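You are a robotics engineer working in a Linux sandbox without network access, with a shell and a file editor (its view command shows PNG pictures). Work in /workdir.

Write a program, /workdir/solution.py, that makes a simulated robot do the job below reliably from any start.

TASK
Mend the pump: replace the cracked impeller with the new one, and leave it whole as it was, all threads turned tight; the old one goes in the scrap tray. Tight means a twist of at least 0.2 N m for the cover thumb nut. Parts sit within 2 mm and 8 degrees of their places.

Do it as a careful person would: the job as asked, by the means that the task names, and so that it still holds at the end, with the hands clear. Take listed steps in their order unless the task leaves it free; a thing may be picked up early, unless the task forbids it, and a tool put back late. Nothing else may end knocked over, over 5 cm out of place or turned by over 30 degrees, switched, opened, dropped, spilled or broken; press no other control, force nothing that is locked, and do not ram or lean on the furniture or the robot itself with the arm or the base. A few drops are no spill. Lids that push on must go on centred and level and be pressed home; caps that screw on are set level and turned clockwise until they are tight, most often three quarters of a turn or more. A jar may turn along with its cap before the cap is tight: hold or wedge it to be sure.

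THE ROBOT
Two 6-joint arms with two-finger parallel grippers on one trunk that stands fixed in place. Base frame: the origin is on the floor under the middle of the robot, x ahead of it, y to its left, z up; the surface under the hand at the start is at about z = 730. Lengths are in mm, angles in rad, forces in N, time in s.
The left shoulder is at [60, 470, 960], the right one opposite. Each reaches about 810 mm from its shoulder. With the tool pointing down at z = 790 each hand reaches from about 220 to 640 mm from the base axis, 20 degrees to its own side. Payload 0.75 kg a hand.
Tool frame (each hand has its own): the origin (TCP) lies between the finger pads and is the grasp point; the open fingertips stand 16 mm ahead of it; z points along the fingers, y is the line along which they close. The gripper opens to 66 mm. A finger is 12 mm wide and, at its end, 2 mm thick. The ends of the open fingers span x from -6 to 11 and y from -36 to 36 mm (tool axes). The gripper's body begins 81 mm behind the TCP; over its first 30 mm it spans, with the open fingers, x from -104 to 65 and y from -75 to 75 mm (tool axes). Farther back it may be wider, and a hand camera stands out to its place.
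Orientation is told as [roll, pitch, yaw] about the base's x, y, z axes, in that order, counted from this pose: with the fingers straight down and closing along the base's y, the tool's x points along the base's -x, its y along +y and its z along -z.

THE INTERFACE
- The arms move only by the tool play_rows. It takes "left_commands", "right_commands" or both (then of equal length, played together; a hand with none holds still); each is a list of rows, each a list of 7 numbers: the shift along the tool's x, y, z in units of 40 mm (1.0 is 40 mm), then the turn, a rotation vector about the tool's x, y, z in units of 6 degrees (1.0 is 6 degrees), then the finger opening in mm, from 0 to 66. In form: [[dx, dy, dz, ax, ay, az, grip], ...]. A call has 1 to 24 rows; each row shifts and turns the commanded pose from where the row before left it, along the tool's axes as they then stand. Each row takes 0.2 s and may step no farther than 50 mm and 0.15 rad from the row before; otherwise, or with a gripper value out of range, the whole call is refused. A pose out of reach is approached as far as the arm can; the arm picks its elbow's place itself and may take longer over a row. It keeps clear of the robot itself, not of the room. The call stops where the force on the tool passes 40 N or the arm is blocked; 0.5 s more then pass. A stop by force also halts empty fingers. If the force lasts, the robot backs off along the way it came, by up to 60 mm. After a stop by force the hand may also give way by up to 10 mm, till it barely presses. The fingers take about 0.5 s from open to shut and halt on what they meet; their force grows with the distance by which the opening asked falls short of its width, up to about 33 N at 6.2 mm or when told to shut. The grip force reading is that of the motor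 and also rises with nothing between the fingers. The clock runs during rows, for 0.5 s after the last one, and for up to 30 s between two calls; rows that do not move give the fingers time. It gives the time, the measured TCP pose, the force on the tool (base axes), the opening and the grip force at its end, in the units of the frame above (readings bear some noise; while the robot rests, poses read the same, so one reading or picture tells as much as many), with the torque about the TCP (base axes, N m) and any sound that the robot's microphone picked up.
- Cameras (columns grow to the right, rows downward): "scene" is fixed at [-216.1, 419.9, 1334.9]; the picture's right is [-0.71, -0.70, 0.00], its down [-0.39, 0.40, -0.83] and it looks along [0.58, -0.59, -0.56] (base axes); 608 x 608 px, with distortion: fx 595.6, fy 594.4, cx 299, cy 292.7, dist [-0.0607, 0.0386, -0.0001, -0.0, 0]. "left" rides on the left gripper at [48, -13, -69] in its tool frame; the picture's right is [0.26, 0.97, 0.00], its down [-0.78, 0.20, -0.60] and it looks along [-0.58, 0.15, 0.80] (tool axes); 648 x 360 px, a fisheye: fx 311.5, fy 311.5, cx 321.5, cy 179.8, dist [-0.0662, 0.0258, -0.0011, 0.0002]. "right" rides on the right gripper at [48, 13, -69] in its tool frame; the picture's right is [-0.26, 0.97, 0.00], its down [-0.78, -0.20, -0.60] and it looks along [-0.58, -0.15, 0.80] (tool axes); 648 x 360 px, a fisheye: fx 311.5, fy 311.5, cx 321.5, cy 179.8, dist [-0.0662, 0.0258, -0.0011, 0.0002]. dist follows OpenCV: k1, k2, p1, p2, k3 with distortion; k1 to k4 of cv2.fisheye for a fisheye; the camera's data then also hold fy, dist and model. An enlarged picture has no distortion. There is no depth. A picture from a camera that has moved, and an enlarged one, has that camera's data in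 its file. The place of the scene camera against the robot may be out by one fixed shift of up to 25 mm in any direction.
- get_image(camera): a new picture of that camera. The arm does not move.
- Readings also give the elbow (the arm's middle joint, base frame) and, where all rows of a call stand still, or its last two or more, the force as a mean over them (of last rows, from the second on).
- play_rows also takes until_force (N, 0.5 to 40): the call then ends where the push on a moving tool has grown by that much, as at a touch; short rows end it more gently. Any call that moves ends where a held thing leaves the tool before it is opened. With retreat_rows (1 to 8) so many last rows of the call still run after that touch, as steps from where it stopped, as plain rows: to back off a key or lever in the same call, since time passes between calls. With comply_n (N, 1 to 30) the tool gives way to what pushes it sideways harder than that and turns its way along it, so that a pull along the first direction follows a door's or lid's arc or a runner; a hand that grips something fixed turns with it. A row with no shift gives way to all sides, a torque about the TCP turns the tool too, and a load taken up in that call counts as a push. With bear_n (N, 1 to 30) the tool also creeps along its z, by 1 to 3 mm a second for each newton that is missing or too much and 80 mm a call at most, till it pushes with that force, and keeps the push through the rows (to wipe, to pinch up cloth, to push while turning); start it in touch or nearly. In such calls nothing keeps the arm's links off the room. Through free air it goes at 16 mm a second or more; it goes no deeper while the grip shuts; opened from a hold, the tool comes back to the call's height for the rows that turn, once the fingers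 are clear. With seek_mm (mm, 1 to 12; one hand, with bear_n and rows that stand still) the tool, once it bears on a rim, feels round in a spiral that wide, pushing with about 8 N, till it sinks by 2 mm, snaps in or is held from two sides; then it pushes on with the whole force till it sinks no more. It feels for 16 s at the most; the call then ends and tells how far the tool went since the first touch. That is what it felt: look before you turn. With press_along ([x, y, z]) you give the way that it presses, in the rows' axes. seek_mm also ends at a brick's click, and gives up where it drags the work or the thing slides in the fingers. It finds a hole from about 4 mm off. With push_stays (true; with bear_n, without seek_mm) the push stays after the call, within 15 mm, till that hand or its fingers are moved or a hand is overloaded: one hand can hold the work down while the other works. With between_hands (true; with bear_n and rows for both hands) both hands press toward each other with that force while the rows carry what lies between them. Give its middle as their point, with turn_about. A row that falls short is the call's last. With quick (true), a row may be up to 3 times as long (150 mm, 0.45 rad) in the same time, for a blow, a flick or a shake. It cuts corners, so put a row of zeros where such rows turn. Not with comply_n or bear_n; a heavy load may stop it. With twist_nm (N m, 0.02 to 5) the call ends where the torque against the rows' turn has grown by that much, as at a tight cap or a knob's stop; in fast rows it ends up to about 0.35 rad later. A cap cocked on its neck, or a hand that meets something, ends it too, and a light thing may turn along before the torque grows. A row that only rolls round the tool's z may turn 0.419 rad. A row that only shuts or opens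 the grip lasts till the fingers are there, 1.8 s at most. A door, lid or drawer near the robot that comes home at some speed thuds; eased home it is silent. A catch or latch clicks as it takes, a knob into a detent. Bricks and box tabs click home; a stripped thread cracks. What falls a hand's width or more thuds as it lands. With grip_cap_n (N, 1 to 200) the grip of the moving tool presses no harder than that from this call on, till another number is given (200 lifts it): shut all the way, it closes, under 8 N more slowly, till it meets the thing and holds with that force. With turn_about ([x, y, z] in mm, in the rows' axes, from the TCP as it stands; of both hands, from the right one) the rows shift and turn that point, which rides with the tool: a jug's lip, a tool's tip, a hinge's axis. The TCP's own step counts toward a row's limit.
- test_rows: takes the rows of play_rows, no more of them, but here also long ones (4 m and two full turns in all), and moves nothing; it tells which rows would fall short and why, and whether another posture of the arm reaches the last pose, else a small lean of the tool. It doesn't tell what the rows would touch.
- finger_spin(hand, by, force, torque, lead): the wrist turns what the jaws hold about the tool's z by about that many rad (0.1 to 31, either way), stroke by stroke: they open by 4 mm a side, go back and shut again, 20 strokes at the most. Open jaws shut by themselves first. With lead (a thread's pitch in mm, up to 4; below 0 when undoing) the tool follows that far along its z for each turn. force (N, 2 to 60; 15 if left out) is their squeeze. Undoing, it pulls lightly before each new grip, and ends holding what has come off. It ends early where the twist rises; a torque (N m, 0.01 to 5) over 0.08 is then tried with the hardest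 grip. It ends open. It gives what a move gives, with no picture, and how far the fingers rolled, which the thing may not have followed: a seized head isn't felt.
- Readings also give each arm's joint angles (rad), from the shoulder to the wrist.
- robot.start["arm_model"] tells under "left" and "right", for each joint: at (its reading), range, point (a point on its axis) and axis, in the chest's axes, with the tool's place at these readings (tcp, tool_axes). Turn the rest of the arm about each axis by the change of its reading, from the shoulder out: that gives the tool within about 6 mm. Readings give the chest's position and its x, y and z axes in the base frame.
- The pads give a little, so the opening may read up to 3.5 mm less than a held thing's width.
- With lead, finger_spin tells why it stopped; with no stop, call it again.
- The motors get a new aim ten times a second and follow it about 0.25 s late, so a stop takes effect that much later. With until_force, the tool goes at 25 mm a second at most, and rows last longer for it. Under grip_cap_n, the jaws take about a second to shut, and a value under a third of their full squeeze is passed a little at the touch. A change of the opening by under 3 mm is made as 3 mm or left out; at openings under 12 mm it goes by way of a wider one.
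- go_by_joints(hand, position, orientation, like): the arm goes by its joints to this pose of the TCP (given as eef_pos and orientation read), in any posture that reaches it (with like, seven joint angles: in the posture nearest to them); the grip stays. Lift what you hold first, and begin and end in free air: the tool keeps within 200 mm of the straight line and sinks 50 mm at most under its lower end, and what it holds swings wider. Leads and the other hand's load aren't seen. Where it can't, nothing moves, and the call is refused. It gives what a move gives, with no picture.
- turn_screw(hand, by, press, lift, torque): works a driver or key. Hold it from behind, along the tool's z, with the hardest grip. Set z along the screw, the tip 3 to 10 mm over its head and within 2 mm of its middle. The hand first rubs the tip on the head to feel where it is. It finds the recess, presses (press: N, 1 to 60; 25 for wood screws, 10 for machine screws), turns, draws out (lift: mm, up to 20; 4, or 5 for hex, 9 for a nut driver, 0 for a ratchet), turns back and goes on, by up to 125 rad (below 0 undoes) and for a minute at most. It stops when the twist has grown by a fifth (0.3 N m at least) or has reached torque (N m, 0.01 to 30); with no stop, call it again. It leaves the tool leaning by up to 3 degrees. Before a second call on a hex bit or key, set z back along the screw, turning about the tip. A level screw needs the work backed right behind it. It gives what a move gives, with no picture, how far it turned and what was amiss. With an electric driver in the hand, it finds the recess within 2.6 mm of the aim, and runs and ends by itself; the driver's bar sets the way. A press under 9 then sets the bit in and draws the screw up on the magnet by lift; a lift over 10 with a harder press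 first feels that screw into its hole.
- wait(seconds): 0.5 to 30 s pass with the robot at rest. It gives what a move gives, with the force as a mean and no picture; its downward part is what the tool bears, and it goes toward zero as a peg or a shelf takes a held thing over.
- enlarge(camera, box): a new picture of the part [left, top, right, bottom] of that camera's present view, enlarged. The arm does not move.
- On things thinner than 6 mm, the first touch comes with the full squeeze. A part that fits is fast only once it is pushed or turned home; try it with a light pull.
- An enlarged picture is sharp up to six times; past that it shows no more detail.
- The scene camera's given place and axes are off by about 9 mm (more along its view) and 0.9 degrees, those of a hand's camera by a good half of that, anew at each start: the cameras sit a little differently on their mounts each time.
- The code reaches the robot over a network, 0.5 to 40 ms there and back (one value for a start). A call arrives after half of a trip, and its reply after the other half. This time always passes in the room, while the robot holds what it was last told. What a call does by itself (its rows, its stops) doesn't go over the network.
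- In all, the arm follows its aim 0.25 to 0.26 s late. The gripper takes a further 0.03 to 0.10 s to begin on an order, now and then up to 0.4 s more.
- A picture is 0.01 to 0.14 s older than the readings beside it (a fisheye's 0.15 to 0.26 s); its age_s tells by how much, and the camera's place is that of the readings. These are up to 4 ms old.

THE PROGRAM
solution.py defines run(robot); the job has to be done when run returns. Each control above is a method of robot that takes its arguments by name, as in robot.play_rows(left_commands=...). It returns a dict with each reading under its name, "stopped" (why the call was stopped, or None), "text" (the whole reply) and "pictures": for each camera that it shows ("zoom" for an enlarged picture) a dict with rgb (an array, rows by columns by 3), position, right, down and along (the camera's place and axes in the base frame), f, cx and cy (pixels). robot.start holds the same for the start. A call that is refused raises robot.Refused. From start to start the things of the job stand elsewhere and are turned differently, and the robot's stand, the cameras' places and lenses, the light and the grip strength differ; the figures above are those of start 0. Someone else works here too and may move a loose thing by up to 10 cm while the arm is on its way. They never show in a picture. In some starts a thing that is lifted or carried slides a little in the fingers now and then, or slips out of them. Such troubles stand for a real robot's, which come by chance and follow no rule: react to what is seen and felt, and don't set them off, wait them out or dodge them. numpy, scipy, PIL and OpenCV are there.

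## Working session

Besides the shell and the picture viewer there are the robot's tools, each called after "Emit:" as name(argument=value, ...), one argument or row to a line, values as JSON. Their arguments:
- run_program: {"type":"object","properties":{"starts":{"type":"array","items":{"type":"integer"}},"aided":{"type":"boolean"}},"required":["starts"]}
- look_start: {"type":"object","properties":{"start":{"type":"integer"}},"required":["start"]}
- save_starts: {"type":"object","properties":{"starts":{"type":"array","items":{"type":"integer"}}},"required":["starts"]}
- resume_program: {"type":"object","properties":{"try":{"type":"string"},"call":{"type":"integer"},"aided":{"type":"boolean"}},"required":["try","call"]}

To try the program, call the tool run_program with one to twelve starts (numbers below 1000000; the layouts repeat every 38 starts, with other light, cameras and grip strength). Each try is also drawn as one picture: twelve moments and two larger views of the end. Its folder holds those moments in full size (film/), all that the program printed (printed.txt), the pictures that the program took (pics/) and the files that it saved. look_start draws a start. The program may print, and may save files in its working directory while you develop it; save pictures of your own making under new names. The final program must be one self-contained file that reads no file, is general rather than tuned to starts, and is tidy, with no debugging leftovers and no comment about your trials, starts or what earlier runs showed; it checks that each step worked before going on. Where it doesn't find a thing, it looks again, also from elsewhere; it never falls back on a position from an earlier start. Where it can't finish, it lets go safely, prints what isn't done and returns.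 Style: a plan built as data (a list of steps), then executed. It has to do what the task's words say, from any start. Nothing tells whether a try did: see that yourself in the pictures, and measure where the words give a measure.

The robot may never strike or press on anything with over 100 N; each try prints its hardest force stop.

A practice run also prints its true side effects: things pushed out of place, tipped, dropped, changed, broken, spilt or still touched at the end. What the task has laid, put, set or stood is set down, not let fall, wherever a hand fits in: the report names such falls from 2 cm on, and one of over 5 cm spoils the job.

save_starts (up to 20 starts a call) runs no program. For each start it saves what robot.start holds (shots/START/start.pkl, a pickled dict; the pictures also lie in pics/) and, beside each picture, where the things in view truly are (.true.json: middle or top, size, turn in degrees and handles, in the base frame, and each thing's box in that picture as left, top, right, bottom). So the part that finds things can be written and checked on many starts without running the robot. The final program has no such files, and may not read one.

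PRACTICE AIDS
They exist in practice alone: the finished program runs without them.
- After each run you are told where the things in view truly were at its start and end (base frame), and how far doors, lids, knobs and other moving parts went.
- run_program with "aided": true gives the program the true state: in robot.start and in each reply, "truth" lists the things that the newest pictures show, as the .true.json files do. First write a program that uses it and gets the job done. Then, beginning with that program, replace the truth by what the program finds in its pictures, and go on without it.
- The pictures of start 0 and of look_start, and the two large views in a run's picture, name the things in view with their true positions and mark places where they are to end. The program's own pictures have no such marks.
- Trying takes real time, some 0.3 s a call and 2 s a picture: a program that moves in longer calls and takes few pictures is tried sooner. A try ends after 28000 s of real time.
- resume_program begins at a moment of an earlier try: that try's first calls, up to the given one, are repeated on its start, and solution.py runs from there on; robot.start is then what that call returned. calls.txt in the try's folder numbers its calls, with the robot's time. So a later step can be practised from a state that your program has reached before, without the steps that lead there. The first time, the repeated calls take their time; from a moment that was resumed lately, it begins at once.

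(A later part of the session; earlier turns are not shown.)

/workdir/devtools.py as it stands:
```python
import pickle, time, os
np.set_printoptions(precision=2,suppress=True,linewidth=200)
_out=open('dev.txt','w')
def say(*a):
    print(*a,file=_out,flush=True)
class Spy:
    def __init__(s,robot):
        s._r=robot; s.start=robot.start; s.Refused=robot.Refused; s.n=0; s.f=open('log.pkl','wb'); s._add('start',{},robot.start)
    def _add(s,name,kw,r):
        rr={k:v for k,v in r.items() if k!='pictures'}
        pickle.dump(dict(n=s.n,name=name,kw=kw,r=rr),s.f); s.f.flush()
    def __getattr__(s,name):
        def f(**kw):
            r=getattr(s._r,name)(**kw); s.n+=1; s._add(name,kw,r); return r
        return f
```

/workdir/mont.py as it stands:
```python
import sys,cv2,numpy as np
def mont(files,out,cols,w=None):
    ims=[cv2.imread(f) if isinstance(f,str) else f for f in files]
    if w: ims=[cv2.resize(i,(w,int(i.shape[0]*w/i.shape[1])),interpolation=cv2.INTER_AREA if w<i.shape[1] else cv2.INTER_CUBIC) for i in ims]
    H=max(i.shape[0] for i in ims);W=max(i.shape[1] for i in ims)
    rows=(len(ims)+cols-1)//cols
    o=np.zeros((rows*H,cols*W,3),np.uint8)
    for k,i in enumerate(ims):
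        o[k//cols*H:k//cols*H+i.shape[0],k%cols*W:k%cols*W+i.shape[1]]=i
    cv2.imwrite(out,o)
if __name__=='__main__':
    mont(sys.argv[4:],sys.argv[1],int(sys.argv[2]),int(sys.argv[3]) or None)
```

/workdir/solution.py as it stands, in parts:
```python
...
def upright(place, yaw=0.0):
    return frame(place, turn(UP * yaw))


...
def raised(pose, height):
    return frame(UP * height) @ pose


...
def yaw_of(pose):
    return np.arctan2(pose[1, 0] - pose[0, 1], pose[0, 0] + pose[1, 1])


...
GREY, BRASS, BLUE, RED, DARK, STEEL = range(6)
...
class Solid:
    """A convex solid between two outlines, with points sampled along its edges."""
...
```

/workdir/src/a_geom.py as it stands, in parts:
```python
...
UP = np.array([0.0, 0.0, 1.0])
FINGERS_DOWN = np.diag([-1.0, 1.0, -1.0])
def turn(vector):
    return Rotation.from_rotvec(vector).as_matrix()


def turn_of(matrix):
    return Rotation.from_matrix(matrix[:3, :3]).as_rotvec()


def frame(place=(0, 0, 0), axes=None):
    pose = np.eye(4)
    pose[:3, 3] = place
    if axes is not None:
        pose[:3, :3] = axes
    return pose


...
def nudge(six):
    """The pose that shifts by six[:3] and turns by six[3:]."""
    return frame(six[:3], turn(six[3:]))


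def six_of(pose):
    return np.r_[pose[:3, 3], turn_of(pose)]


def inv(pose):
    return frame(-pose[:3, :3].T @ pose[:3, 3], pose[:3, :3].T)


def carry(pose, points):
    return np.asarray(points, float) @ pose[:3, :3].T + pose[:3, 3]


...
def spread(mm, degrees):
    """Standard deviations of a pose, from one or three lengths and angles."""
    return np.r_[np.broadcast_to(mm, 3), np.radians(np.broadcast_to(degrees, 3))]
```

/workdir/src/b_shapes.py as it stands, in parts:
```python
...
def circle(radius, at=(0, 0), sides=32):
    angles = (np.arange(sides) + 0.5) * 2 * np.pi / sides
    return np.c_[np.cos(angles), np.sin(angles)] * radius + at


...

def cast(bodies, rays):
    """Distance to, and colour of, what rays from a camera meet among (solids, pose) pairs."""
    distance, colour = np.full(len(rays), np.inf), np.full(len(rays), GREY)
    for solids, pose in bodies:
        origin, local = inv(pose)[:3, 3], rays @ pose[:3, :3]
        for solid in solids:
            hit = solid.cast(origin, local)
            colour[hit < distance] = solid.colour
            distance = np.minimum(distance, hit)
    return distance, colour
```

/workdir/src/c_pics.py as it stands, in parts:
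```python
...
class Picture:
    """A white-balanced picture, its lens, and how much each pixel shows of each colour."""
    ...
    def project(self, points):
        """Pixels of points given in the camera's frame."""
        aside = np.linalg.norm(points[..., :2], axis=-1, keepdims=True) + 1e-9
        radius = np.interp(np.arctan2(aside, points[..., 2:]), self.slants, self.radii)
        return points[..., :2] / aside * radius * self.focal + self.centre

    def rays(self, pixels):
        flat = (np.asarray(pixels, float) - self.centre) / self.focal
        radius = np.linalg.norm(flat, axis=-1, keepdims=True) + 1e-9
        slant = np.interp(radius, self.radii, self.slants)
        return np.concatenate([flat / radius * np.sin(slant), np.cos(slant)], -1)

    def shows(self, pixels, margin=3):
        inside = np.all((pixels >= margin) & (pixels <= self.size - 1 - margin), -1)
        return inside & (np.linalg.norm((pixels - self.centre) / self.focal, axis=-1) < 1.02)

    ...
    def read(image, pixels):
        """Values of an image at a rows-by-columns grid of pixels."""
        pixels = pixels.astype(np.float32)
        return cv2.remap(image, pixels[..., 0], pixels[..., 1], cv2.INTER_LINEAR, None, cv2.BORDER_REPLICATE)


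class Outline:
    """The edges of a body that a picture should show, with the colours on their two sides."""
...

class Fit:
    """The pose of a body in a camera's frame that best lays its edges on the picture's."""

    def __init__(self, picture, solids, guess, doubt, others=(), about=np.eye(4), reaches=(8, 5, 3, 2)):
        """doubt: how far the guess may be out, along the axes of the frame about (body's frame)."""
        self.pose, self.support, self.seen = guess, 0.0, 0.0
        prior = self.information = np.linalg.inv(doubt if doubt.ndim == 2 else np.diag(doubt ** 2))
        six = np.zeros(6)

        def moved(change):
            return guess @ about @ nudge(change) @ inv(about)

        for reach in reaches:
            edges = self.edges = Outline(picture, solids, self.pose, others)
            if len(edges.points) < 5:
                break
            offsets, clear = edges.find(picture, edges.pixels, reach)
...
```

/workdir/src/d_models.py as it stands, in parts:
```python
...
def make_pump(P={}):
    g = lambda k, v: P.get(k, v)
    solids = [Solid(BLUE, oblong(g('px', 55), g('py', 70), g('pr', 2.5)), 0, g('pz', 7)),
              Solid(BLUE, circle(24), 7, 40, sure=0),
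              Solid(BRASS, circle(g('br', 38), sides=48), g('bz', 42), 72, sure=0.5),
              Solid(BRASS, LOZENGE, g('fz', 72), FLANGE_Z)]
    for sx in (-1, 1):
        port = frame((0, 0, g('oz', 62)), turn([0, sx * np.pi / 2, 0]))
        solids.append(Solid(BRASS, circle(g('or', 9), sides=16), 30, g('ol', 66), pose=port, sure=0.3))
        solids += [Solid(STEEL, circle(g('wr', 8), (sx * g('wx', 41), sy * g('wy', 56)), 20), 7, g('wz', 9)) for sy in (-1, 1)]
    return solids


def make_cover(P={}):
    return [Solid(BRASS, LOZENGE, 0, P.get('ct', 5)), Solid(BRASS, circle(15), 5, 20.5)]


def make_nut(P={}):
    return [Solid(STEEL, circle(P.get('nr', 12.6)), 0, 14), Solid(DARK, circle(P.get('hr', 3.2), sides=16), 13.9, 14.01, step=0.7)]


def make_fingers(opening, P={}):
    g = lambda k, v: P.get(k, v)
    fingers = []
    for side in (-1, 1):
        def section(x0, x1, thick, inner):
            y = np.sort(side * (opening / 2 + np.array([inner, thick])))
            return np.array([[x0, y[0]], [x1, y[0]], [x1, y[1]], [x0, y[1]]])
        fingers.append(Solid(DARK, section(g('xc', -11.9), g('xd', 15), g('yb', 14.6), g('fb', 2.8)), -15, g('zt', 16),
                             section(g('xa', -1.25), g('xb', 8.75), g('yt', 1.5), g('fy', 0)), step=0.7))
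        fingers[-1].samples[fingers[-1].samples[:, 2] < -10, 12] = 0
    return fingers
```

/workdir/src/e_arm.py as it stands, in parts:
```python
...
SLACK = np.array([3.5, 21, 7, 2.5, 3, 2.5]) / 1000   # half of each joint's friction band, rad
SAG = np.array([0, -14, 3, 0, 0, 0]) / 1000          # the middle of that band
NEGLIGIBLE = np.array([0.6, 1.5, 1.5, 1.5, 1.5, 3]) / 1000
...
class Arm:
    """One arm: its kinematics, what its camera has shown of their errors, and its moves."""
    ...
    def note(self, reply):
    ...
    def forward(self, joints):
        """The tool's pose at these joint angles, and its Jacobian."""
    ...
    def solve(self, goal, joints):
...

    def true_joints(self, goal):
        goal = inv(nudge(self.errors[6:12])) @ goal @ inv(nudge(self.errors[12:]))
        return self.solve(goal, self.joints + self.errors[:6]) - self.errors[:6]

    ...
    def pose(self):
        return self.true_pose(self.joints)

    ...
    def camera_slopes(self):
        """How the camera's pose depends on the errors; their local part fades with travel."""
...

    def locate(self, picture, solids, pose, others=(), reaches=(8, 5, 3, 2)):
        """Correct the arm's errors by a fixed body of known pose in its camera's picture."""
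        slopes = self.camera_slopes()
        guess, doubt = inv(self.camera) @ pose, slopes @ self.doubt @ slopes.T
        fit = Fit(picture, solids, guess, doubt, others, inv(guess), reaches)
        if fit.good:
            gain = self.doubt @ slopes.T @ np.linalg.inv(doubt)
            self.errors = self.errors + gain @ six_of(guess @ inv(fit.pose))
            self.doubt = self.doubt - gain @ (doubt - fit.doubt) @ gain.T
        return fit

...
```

```bash
cd /workdir && python3 - <<'EOF'
import re
s=open('src/d_models.py').read()
for k,v in dict(px=55.7,py=71,pz=3.3,br=37.9,bz=45,fz=70.4,oz=60.5,ol=65.3,wr=8.5,wx=41.4,wy=56.5,wz=7.7).items():
    s=re.sub(r"g\('%s', [0-9.]+\)"%k,"g('%s', %s)"%(k,v),s)
s=s.replace("g('or', 9)","g('or', 9.1)").replace("P.get('nr', 12.6)","P.get('nr', 12.9)").replace(", 20), 7, g('wz'",", 20), 3, g('wz'").replace("circle(24), 7, 40","circle(24), 3, 45")
open('src/d_models.py','w').write(s)

s=open('src/b_shapes.py').read()
s=s.replace('''def cast(bodies, rays):''','''def placed(solids, pose):
    """Copies of solids, moved by a pose."""
    copies = [copy.copy(solid) for solid in solids]
    for solid in copies:
        solid.normals = solid.normals @ pose[:3, :3].T
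        solid.offsets = solid.offsets + solid.normals @ pose[:3, 3]
        solid.corners = carry(pose, solid.corners)
        directions = solid.samples[:, 3:12].reshape(-1, 3) @ pose[:3, :3].T
        solid.samples = np.c_[carry(pose, solid.samples[:, :3]), directions.reshape(-1, 9), solid.samples[:, 12]]
    return copies


def cast(bodies, rays):''')
open('src/b_shapes.py','w').write(s)
s=open('src/a_geom.py').read()
s="import copy\n\n"+s
open('src/a_geom.py','w').write(s)

s=open('src/c_pics.py').read()
s=s.replace('''class Fit:''','''def slid(picture, solids, pose, others=(), radius=60):
    """The pose, swung about the camera to where the body's colours lie in the picture."""
    edges = Outline(picture, solids, pose, others)
    if not picture.shows(edges.pixels).any():
        return pose
    steps = np.arange(-radius, radius + 1, 2.0)
    shifts = np.stack(np.meshgrid(steps, steps), -1).reshape(-1, 2)
    colours, rows, score = cv2.GaussianBlur(picture.colours, (0, 0), 2), np.arange(len(edges.pixels)), 0
    for side in (-1, 1):
        pixels = (edges.pixels + side * 4 * edges.normals)[:, None] + shifts
        seen = picture.read(colours, pixels)
        score = score - side * (seen[rows, :, edges.inner] - seen[rows, :, edges.outer]) * picture.shows(pixels)
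    middle = edges.pixels[picture.shows(edges.pixels)].mean(0)
    best = shifts[(edges.weights @ np.clip(score, 0, 2)).argmax()]
    return frame(axes=turn(np.cross(picture.rays(middle), picture.rays(middle + best)))) @ pose


class Fit:''')
s=s.replace('''about=np.eye(4), reaches=(8, 5, 3, 2)):
        """doubt: how far the guess may be out, along the axes of the frame about (body's frame)."""
        self.pose, self.support, self.seen = guess, 0.0, 0.0
        prior = self.information = np.linalg.inv(doubt if doubt.ndim == 2 else np.diag(doubt ** 2))
        six = np.zeros(6)
''','''about=np.eye(4), reaches=(8, 5, 3, 2), start=None):
        """doubt: how far the guess may be out, along the axes of the frame about (body's frame)."""
        self.pose, self.support, self.seen = guess if start is None else start, 0.0, 0.0
        prior = self.information = np.linalg.inv(doubt if doubt.ndim == 2 else np.diag(doubt ** 2))
        six = six_of(inv(guess @ about) @ self.pose @ about)
''')
open('src/c_pics.py','w').write(s)

s=open('src/e_arm.py').read()
i=s.index('    def locate(')
s=s[:i]+'''    def fingers(self):
        """The fingers as a body in the camera's frame."""
        return make_fingers(self.opening), inv(self.mount)

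    def find_mount(self, picture):
        """Place the camera on the hand by the fingers in its picture."""
        solids, guess = self.fingers()
        fit = Fit(picture, solids, guess, spread(5, 0.4), about=inv(guess), reaches=(30, 20, 10, 5, 3, 2))
        if fit.good:
            self.mount = inv(fit.pose)
        return fit

    def look(self):
        return Picture(self.robot.get_image(camera=self.name)["pictures"][self.name])

    def locate(self, picture, solids, pose, others=()):
        """Correct the arm's errors by a fixed body of known pose in its camera's picture."""
        slopes, others = self.camera_slopes(), [self.fingers(), *others]
        guess, doubt = inv(self.camera) @ pose, slopes @ self.doubt @ slopes.T
        if np.trace(doubt[3:, 3:]) > np.radians(1.5) ** 2:
            fit = Fit(picture, solids, guess, doubt, others, inv(guess), (14, 10, 8, 5, 3, 2),
                      slid(picture, solids, guess, others))
        else:
            fit = Fit(picture, solids, guess, doubt, others, inv(guess))
        if fit.good:
            gain = self.doubt @ slopes.T @ np.linalg.inv(doubt)
            self.errors = self.errors + gain @ six_of(guess @ inv(fit.pose))
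            self.doubt = self.doubt - gain @ (doubt - fit.doubt) @ gain.T
        return fit

    def play(self, poses, **options):
        """Play the rows that lead through these commanded poses."""
        steps = [six_of(inv(a) @ b) for a, b in zip(poses, poses[1:])]
        rows = [[*(step / spread(40, 6)).tolist(), self.grip] for step in steps]
        for k in range(0, len(rows), 24):
            if self.note(self.robot.play_rows(**{self.name + "_commands": rows[k:k + 24]}, **options))["stopped"]:
                break
        return self.reply

    def shift(self, change, stride=40, eager=1.0, **options):
        """Change the joints by so much along a straight line, first taking up their slack."""
        before = self.joints
        slack = np.where(change == 0, self.slack, self.slack + eager * (np.sign(change) * SLACK - self.slack))
        now, taut, end = (self.forward(before + SAG + x)[0] for x in (self.slack, slack, slack + change))
        way = six_of(inv(taut) @ end)
        count = int(max(np.linalg.norm(way[:3]) / stride, np.linalg.norm(way[3:]) / 0.13)) + 1
        poses = [taut @ nudge(way * (k + 1) / count) for k in range(count)]
        reply = self.play([now, taut, *poses, poses[-1]], **options)
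        moved = self.joints - before
        self.slack = np.where((np.abs(moved) > 0.0025) & (moved * change > 0), np.sign(change) * SLACK,
                              np.clip(slack + change - moved, -SLACK, SLACK))
        return reply

    def step(self, goal, **options):
        change = self.true_joints(goal) - self.joints
        return self.shift(np.where(np.abs(change) < NEGLIGIBLE, 0, change), **options)

    def miss(self, goal, point=(0, 0, 0)):
        """How far a point of the tool, and the tool's turn, are from the goal's."""
        return np.r_[carry(goal, point) - carry(self.pose, point), turn_of(goal @ inv(self.pose))]

    def settle(self, goal, within, point=(0, 0, 0), tries=6):
        """Trim the pose, by the joints that follow best, till it is within these bounds of the goal."""
        for _ in range(tries):
            miss = self.miss(goal, point)
            say('   miss', miss[:3], np.degrees(miss[3:]), self.slack / SLACK)
            if np.all(np.abs(miss) < within):
                return True
            jacobian = self.forward(self.joints)[1]
            jacobian[:3] += np.cross(jacobian[3:].T, self.pose[:3, :3] @ point).T
            weighted, best = jacobian / within[:, None], None
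            for joints in ([0, 2, 3, 4, 5], [0, 1, 2, 3, 4, 5]):
                change, part = np.zeros(6), weighted[:, joints]
                change[joints] = np.linalg.solve(part.T @ part + 200 * np.eye(len(joints)), part.T @ (miss / within))
                if np.all(np.abs(miss - jacobian @ change) < 0.6 * within):
                    break
            self.shift(np.where(np.abs(change) < NEGLIGIBLE / 2, 0, 0.8 * change), eager=0.7)
        return bool(np.all(np.abs(self.miss(goal, point)) < within))

    def squeeze(self, opening, **options):
        self.grip = float(opening)
        return self.play([np.eye(4)] * 2, **options)

    def azimuth(self, place):
        return np.arctan2(place[1] - self.shoulder[1], place[0] - self.shoulder[0])


'''
open('src/e_arm.py','w').write(s)
EOF
cat >> devtools.py <<'EOF'
def draw(p,fits,name,sc=2):
    im=cv2.resize(np.clip(p.rgb[...,::-1]*170,0,255).astype(np.uint8),None,fx=sc,fy=sc,interpolation=cv2.INTER_CUBIC)
    for f in fits:
        if not hasattr(f,'misses'): continue
        px=p.project(carry(f.pose,f.edges.points))
        for q,m,c in zip(px,f.misses,f.clear):
            cv2.circle(im,tuple(np.round(((q+.5)*sc-.5)*16).astype(int)),16,(0,255,0) if c>.25 and abs(m)<1.2 else (255,0,255),-1,cv2.LINE_AA,4)
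    cv2.imwrite(name+'.jpg',im)
def brief(r,h):
    return f"t={r['time_s']} pos={r[h+'_eef_pos']} ori={r[h+'_orientation']} F={r[h+'_ft_force']} M={r[h+'_moment']} open={r[h+'_opening']} ff={r[h+'_finger_force']} stop={r['stopped']}"
def extra(r):
    return [l for l in r['text'].split('\n') if not l.startswith(('left_','right_','chest','time_s'))]
EOF
cat > x2.py <<'EOF'
def down(place,yaw,lean=0.0):
    return frame(place,turn(UP*yaw)@turn([0,-lean,0])@FINGERS_DOWN)
def run(robot):
    robot=Spy(robot)
    T={t['name']:t for t in robot.start['truth']}
    W=frame((*T['pump cover']['centre'][:2],730))
    M=make_pump()+placed(make_cover(),frame((0,0,80)))+sum([placed(make_nut(),frame((0,s*54,85))) for s in(-1,1)],[])
    L,R=Arm(robot,'left'),Arm(robot,'right')
    for a in(L,R):
        f=a.find_mount(Picture(robot.start['pictures'][a.name])); say(a.name,f.support,a.mount[:3,3])
    R.step(down((280,-350,1050),0))
    a=L; nut=carry(W,(0,54,92)); az=a.azimuth(nut); n=[0]
    def loc(M=M):
        p=a.look(); before=a.pose; f=a.locate(p,M,W); n[0]+=1; draw(p,[f],f'fit{n[0]}')
        d=six_of(inv(before)@a.pose); say('loc',round(f.support,2),int(f.seen),d[:3],np.degrees(d[3:]))
    a.grip=44
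    a.step(down(carry(W,(0,0,190))-50*np.array([np.cos(az),np.sin(az),0]),az)); loc()
    a.step(down(nut+UP*70,az)); loc()
    g=down(nut+UP*40,az); a.step(g); loc()
    a.settle(g,spread((.7,.7,3),1)); loc()
    g=down(nut+UP*12,az); a.step(g,stride=10); a.settle(g,spread((.7,.7,1.5),1)); loc()
    say(brief(a.reply,'left'))
    a.squeeze(0); say(brief(a.reply,'left'),a.miss(g)); loc()
    for k in range(4):
        r=a.note(robot.finger_spin(hand='left',by=-6.28,lead=-1.0,force=25)); say(brief(r,'left'),extra(r),a.miss(g)); a.look()
        if r['left_opening']<27: break
EOF
cat src/[a-e]_*.py devtools.py x2.py > solution.py; python3 -c "import solution"; rm -f dev.txt
```

```text
(no output)
```

Emit:
run_program(
  starts=[0],
  aided=true,
)

```text
start 0: the program ran to its end; ended at 65 s after 19 calls; force stops 0; side effects: pump nut0 is still touched; picture: runs/012_start0/film.png
truly, at the start (base frame, mm): new impeller middle [271.0, -202.0, 752.0], turned 128.0 degrees; pump cover middle [350.0, 45.0, 821.0], turned -90.0 degrees; cover thumb nut middle [350.0, 99.0, 822.0], turned -90.0 degrees; cover thumb nut middle [350.0, -9.0, 822.0], turned -90.0 degrees; pump scrap top [340.0, 195.0, 734.0], turned -90.0 degrees; scrap tray middle [340.0, 195.0, 741.0], turned -90.0 degrees; leaflet middle [639.0, 18.0, 856.0], turned -82.0 degrees; black lead boot middle [425.0, -381.0, 754.0], turned 0.0 degrees; black coil lead middle [540.0, -381.0, 752.0]
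truly, at the end (base frame, mm): new impeller middle [271.0, -202.0, 752.0], turned 128.0 degrees; pump cover middle [350.0, 45.0, 821.0], turned -90.0 degrees; cover thumb nut middle [350.0, 99.0, 822.0], turned 93.0 degrees; cover thumb nut middle [350.0, -9.0, 822.0], turned -90.0 degrees; pump scrap top [340.0, 195.0, 734.0], turned -90.0 degrees; scrap tray middle [340.0, 195.0, 741.0], turned -90.0 degrees; leaflet middle [639.0, 18.0, 856.0], turned -82.0 degrees; black lead boot middle [425.0, -381.0, 754.0], turned 0.0 degrees; red lead boot middle [425.0, -443.0, 754.0], turned 0.0 degrees; red lead boot middle [425.0, -505.0, 754.0], turned 0.0 degrees; black coil lead middle [540.0, -381.0, 752.0]; red spark plug lead middle [558.0, -443.0, 750.0]; red spark plug lead middle [558.0, -505.0, 750.0]
```

```bash
cd /workdir && cat runs/012_start0/dev.txt; cat runs/012_start0/calls.txt | cut -c1-200; python3 mont.py v/m.png 3 640 runs/012_start0/fit*.jpg
```

```text
left 0.9788855599519036 [ 42.21 -11.8  -64.74]
right 0.9866327742502298 [ 44.53  11.97 -75.91]
loc 0.73 431 [-2.58 -5.32 -4.44] [ 0.74 -1.74 -3.91]
loc 0.82 389 [ 0.53 -0.55  0.63] [-0.16  0.15 -0.09]
loc 0.65 500 [-0.84 -0.06 -1.01] [-0.08  0.   -0.01]
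   miss [-1.46  0.99 -0.65] [0.09 0.   0.03] [-1.  1.  1.  1. -1. -1.]
   miss [0.73 0.01 0.6 ] [-0.18 -0.32  0.03] [0.23 1.   1.   0.35 0.21 0.67]
   miss [ 0.94 -0.09  0.61] [-0.32 -0.42  0.03] [ 0.15  0.94 -0.23 -1.   -1.    0.51]
   miss [0.24 0.31 0.19] [-0.24 -0.23  0.03] [-0.82  0.95 -0.71 -0.95 -0.96  0.16]
loc 0.62 511 [ 0.43 -0.22  0.49] [-0.01  0.04  0.08]
   miss [-0.63  0.13  0.29] [-0.09 -0.02 -0.04] [-0.83  1.    1.   -0.6  -1.   -0.27]
loc 0.59 576 [ 0.09 -0.28 -0.68] [ 0.07 -0.05  0.02]
t=14.0 pos=[352.9, 104.9, 829.5] ori=[0.003, 0.03, -0.977] F=[1.9, -3.0, 1.7] M=[0.11, 0.15, 0.03] open=43.9 ff=0.0 stop=None
t=15.7 pos=[352.7, 105.0, 828.9] ori=[0.003, 0.03, -0.977] F=[-2.2, 1.1, 2.7] M=[-0.03, -0.21, 0.07] open=24.5 ff=33.0 stop=None [-0.16  0.14  0.21 -0.   -0.   -0.  ]
loc 0.37 550 [-0.    0.01  0.01] [ 0. -0. -0.]
t=62.5 pos=[343.2, 110.5, 819.9] ori=[0.021, -0.066, 2.086] F=[-6.4, 3.6, 1.7] M=[-0.04, -0.05, -0.39] open=32.0 ff=22.5 stop=the grip shut on nothing ['fingers rolled: -2.862', 'strokes: 4', 'stopped: the grip shut on nothing'] [ 8.56 -5.45  9.47 -0.06  0.03 -3.06]
t=64.6 pos=[343.6, 114.6, 819.6] ori=[0.021, -0.08, 2.096] F=[-6.2, 6.3, 3.8] M=[-0.17, 0.16, -0.06] open=24.8 ff=23.0 stop=the jaws are shut, and hold nothing ['fingers rolled: 0.0', 'strokes: 0', 'stopped: the jaws are shut, and hold nothing'] [ 8.16 -9.55  9.86 -0.07  0.04 -3.07]
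1 2.6 s play_rows
2 4.9 s play_rows
3 4.9 s get_image
4 7.1 s play_rows
5 7.2 s get_image
6 8.5 s play_rows
7 8.5 s get_image
8 9.9 s play_rows
9 11.0 s play_rows
10 12.1 s play_rows
11 12.2 s get_image
12 14.0 s play_rows
13 14.0 s get_image
14 15.7 s play_rows
15 15.7 s get_image
16 62.5 s finger_spin
17 62.6 s get_image
18 64.6 s finger_spin
19 64.7 s get_image
```

View /workdir/v/m.png

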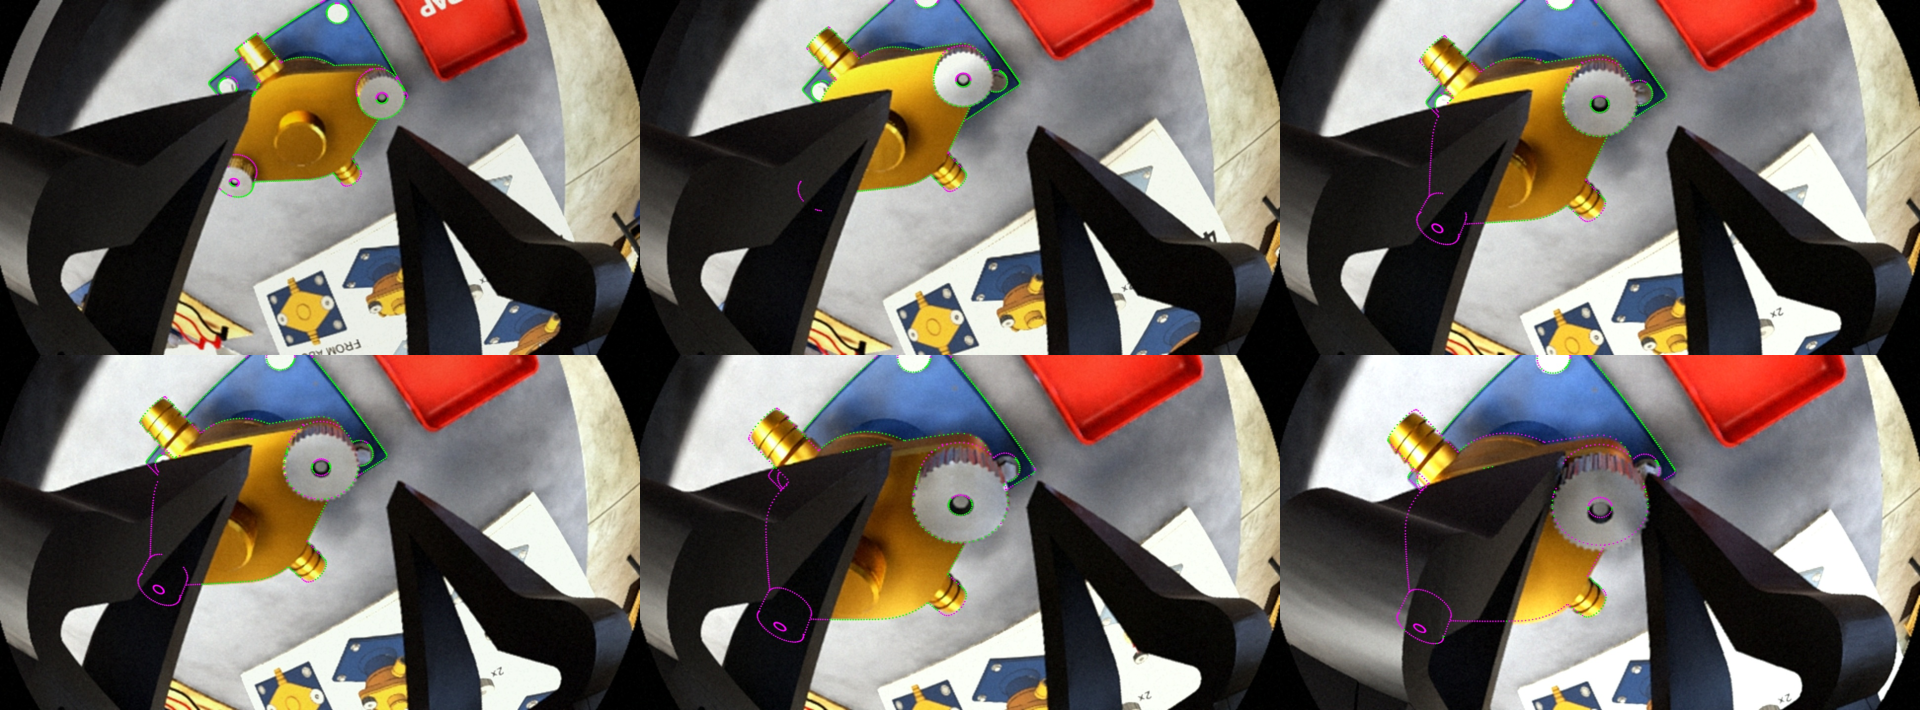

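```bash
cd /workdir && ls runs/012_start0/pics runs/012_start0/film; python3 mont.py v/m.png 2 648 $(ls runs/012_start0/pics/*left.png | tail -4)
```

```text
runs/012_start0/film:
00_0s.png
01_0s.png
02_7s.png
03_7s.png
04_7s.png
05_12s.png
06_12s.png
07_63s.png
08_63s.png
09_63s.png
10_65s.png
11_65s.png

runs/012_start0/pics:
000_left.json
000_left.png
000_right.json
000_right.png
000_scene.json
000_scene.png
003_left.json
003_left.png
006_left.json
006_left.png
008_left.json
008_left.png
013_left.json
013_left.png
015_left.json
015_left.png
017_left.json
017_left.png
020_left.json
020_left.png
022_left.json
022_left.png
```

View /workdir/v/m.png

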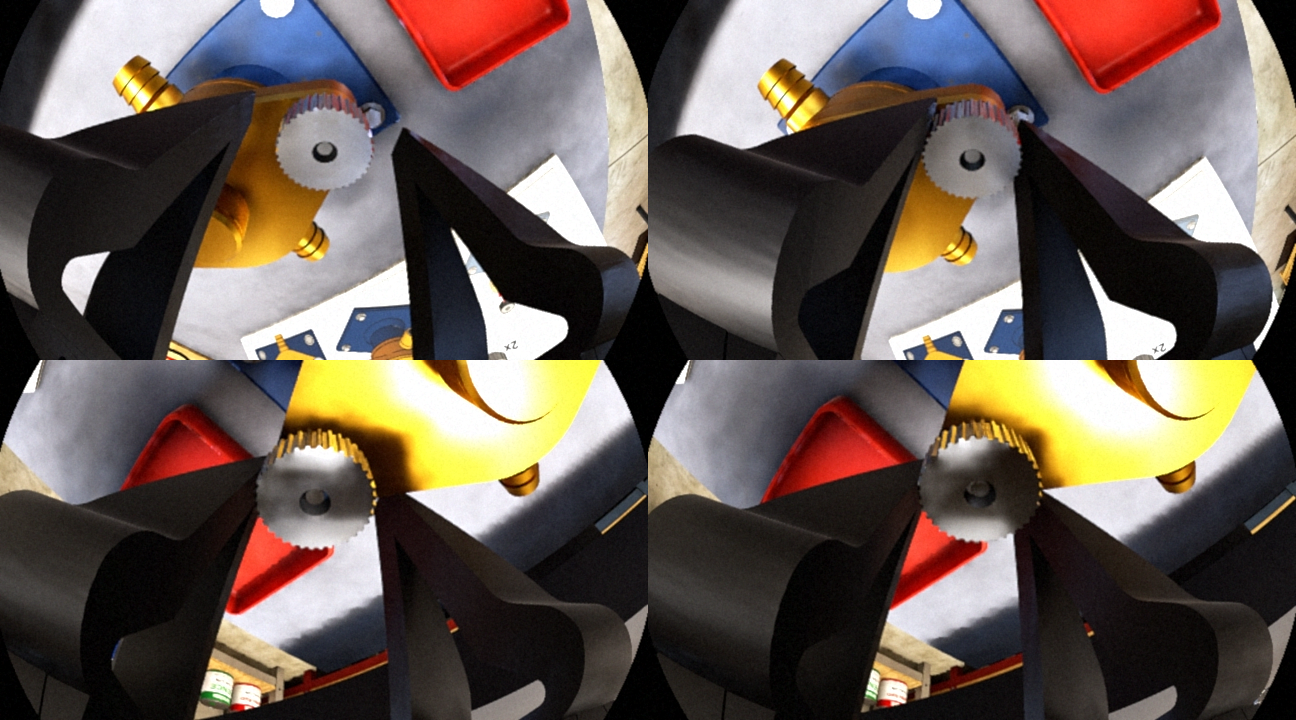

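View /workdir/runs/012_start0/film.png

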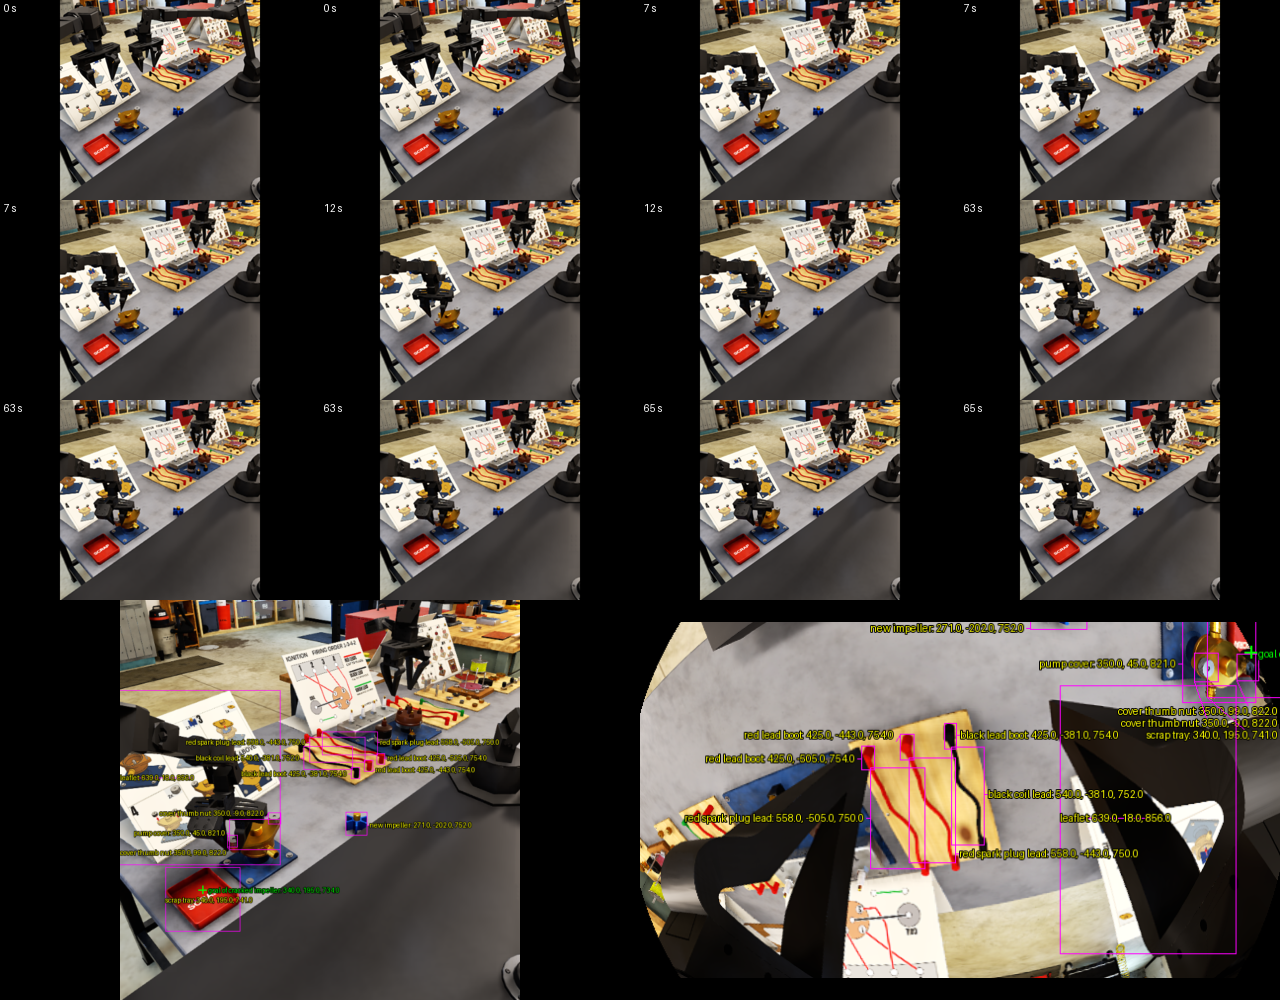

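```bash
cd /workdir && python3 - <<'EOF'
s=open('src/e_arm.py').read()
i=s.index('    def squeeze(')
s=s[:i]+'''    def relax(self, push=(0, 0, 0)):
        """Set the command where the joints hold no tension, or so far aside of that."""
        before = self.joints
        now = self.forward(before + SAG + self.slack)[0]
        self.slack = np.zeros(6)
        return self.play([now, frame(push) @ self.forward(before + SAG)[0]])

    def follow(self, goals, **options):
        """Pass through these poses, a row each; joints that barely move stay slack."""
        start, slack = self.joints, self.slack
        poses, joints = [self.forward(start + SAG + slack)[0]], start
        for goal in goals:
            change = self.true_joints(goal, joints) - joints
            joints, slack = joints + change, np.clip(slack + change, -SLACK, SLACK)
            poses.append(self.forward(joints + SAG + slack)[0])
        reply = self.play(poses, **options)
        self.slack = slack + joints - self.joints
        return reply

'''+s[i:]
s=s.replace('''    def true_joints(self, goal):
        goal = inv(nudge(self.errors[6:12])) @ goal @ inv(nudge(self.errors[12:]))
        return self.solve(goal, self.joints + self.errors[:6]) - self.errors[:6]''','''    def true_joints(self, goal, near=None):
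        goal = inv(nudge(self.errors[6:12])) @ goal @ inv(nudge(self.errors[12:]))
        return self.solve(goal, (self.joints if near is None else near) + self.errors[:6]) - self.errors[:6]''')
open('src/e_arm.py','w').write(s)
s=open('src/d_models.py').read()
s=s.replace('''        fingers[-1].samples[fingers[-1].samples[:, 2] < -10, 12] = 0
''','''        fingers[-1].samples[fingers[-1].samples[:, 2] < -10, 12] = 0
        fingers.append(Solid(DARK, section(-20, 22, 32, 4), -50, -15, section(-11.9, 15, 14.6, 2.8), sure=0, step=50))
''')
open('src/d_models.py','w').write(s)
EOF
cat > x2.py <<'EOF'
def down(place,yaw,lean=0.0):
    return frame(place,turn(UP*yaw)@turn([0,-lean,0])@FINGERS_DOWN)
def about(place,angle):
    return frame(place)@upright((0,0,0),angle)@frame(-np.asarray(place))
def run(robot):
    robot=Spy(robot)
    T={t['name']:t for t in robot.start['truth']}
    W=frame((*T['pump cover']['centre'][:2],730))
    M=make_pump()+placed(make_cover(),frame((0,0,80)))+sum([placed(make_nut(),frame((0,s*54,85))) for s in(-1,1)],[])
    L,R=Arm(robot,'left'),Arm(robot,'right')
    for a in(L,R):
        f=a.find_mount(Picture(robot.start['pictures'][a.name])); say(a.name,f.support,a.mount[:3,3])
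    R.step(down((280,-350,1050),0))
    a=L; nut=carry(W,(0,54,92)); az=a.azimuth(nut); n=[0]
    def loc(M=M):
        p=a.look(); before=a.pose; f=a.locate(p,M,W); n[0]+=1; draw(p,[f],f'fit{n[0]:02d}')
        d=six_of(inv(before)@a.pose); say('loc',round(f.support,2),int(f.seen),d[:3],np.degrees(d[3:]))
    def peek():
        p=a.look(); g=inv(a.camera)@W; f=Fit(p,M,g,spread(2,1),[a.fingers()],inv(g)); n[0]+=1; draw(p,[f],f'fit{n[0]:02d}')
        t=W@inv(f.pose)@inv(a.mount)
        say('peek',round(f.support,2),int(f.seen),'nut in tool (seen)',carry(inv(t),nut),'(read)',carry(inv(a.pose),nut),np.degrees(turn_of(t@inv(a.pose))))
    def st(tag):
        r=a.reply; say(tag,r['time_s'],'nut in tool',carry(inv(a.pose),nut),'yaw',round(yaw_of(a.pose@frame(axes=FINGERS_DOWN))-az,3),'slack',a.slack*1000,'F',r['left_ft_force'],'M',r['left_moment'],r['left_opening'],r['left_finger_force'],r['stopped'])
    P=np.array([2.5,0,11.])
    def at(h,y): return down(nut+UP*h,az+y)@frame(-P)
    a.grip=44
    a.step(down(carry(W,(0,0,190))-50*np.array([np.cos(az),np.sin(az),0]),az)); loc()
    a.step(at(50,1.2)); loc()
    a.step(at(50,-1.2)); loc()
    g=at(25,-1.2); a.step(g); loc()
    g=at(0,-1.2); a.step(g,stride=10); a.settle(g,spread((.7,.7,1.2),1),P); loc(); st('at')
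    a.relax(); st('relaxed'); peek()
    a.squeeze(0); st('shut'); peek()
    y=-1.2
    for k in range(8):
        y+=0.03; a.follow([at(0,y)]); st('undo')
    for stroke in range(5):
        while y<1.9:
            a.follow([at(0,y+0.13*(k+1)) for k in range(6)]); y+=.78; st('undo')
        peek()
        z=a.pose[2,3]
        a.step(raised(a.pose,14),stride=7); st('pull')
        if a.pose[2,3]>z+7: break
        a.follow([at(0,y)]); a.slack*=0.0; st('unpull')
        a.squeeze(36); st('open')
        ys=np.linspace(y,-1.9,32)[1:]; a.follow([at(0,v) for v in ys]); y=-1.9; st('back')
        a.settle(at(0,y),spread((.7,.7,1.2),1),P); a.relax(); st('relaxed'); peek()
        a.squeeze(0); st('shut')
    a.look()
EOF
cat src/[a-e]_*.py devtools.py x2.py > solution.py; python3 -c "import solution"; rm -f dev.txt
```

```text
(no output)
```

Emit:
run_program(
  starts=[0],
  aided=true,
)

```text
start 0: the program ran to its end; ended at 153 s after 114 calls; force stops 0; side effects: pump nut0 is still touched; picture: runs/013_start0/film.png
truly, at the start (base frame, mm): new impeller middle [271.0, -202.0, 752.0], turned 128.0 degrees; pump cover middle [350.0, 45.0, 821.0], turned -90.0 degrees; cover thumb nut middle [350.0, 99.0, 822.0], turned -90.0 degrees; cover thumb nut middle [350.0, -9.0, 822.0], turned -90.0 degrees; pump scrap top [340.0, 195.0, 734.0], turned -90.0 degrees; scrap tray middle [340.0, 195.0, 741.0], turned -90.0 degrees; leaflet middle [639.0, 18.0, 856.0], turned -82.0 degrees; black lead boot middle [425.0, -381.0, 754.0], turned 0.0 degrees; black coil lead middle [540.0, -381.0, 752.0]
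truly, at the end (base frame, mm): new impeller middle [271.0, -202.0, 752.0], turned 128.0 degrees; pump cover middle [350.0, 45.0, 821.0], turned -90.0 degrees; cover thumb nut middle [350.0, 99.0, 825.0], turned -89.0 degrees; cover thumb nut middle [350.0, -9.0, 822.0], turned -90.0 degrees; pump scrap top [340.0, 195.0, 734.0], turned -90.0 degrees; scrap tray middle [340.0, 195.0, 741.0], turned -90.0 degrees; leaflet middle [639.0, 18.0, 856.0], turned -82.0 degrees; black lead boot middle [425.0, -381.0, 754.0], turned 0.0 degrees; red lead boot middle [425.0, -443.0, 754.0], turned 0.0 degrees; red lead boot middle [425.0, -505.0, 754.0], turned 0.0 degrees; black coil lead middle [540.0, -381.0, 752.0]; red spark plug lead middle [558.0, -443.0, 750.0]; red spark plug lead middle [558.0, -505.0, 750.0]
```

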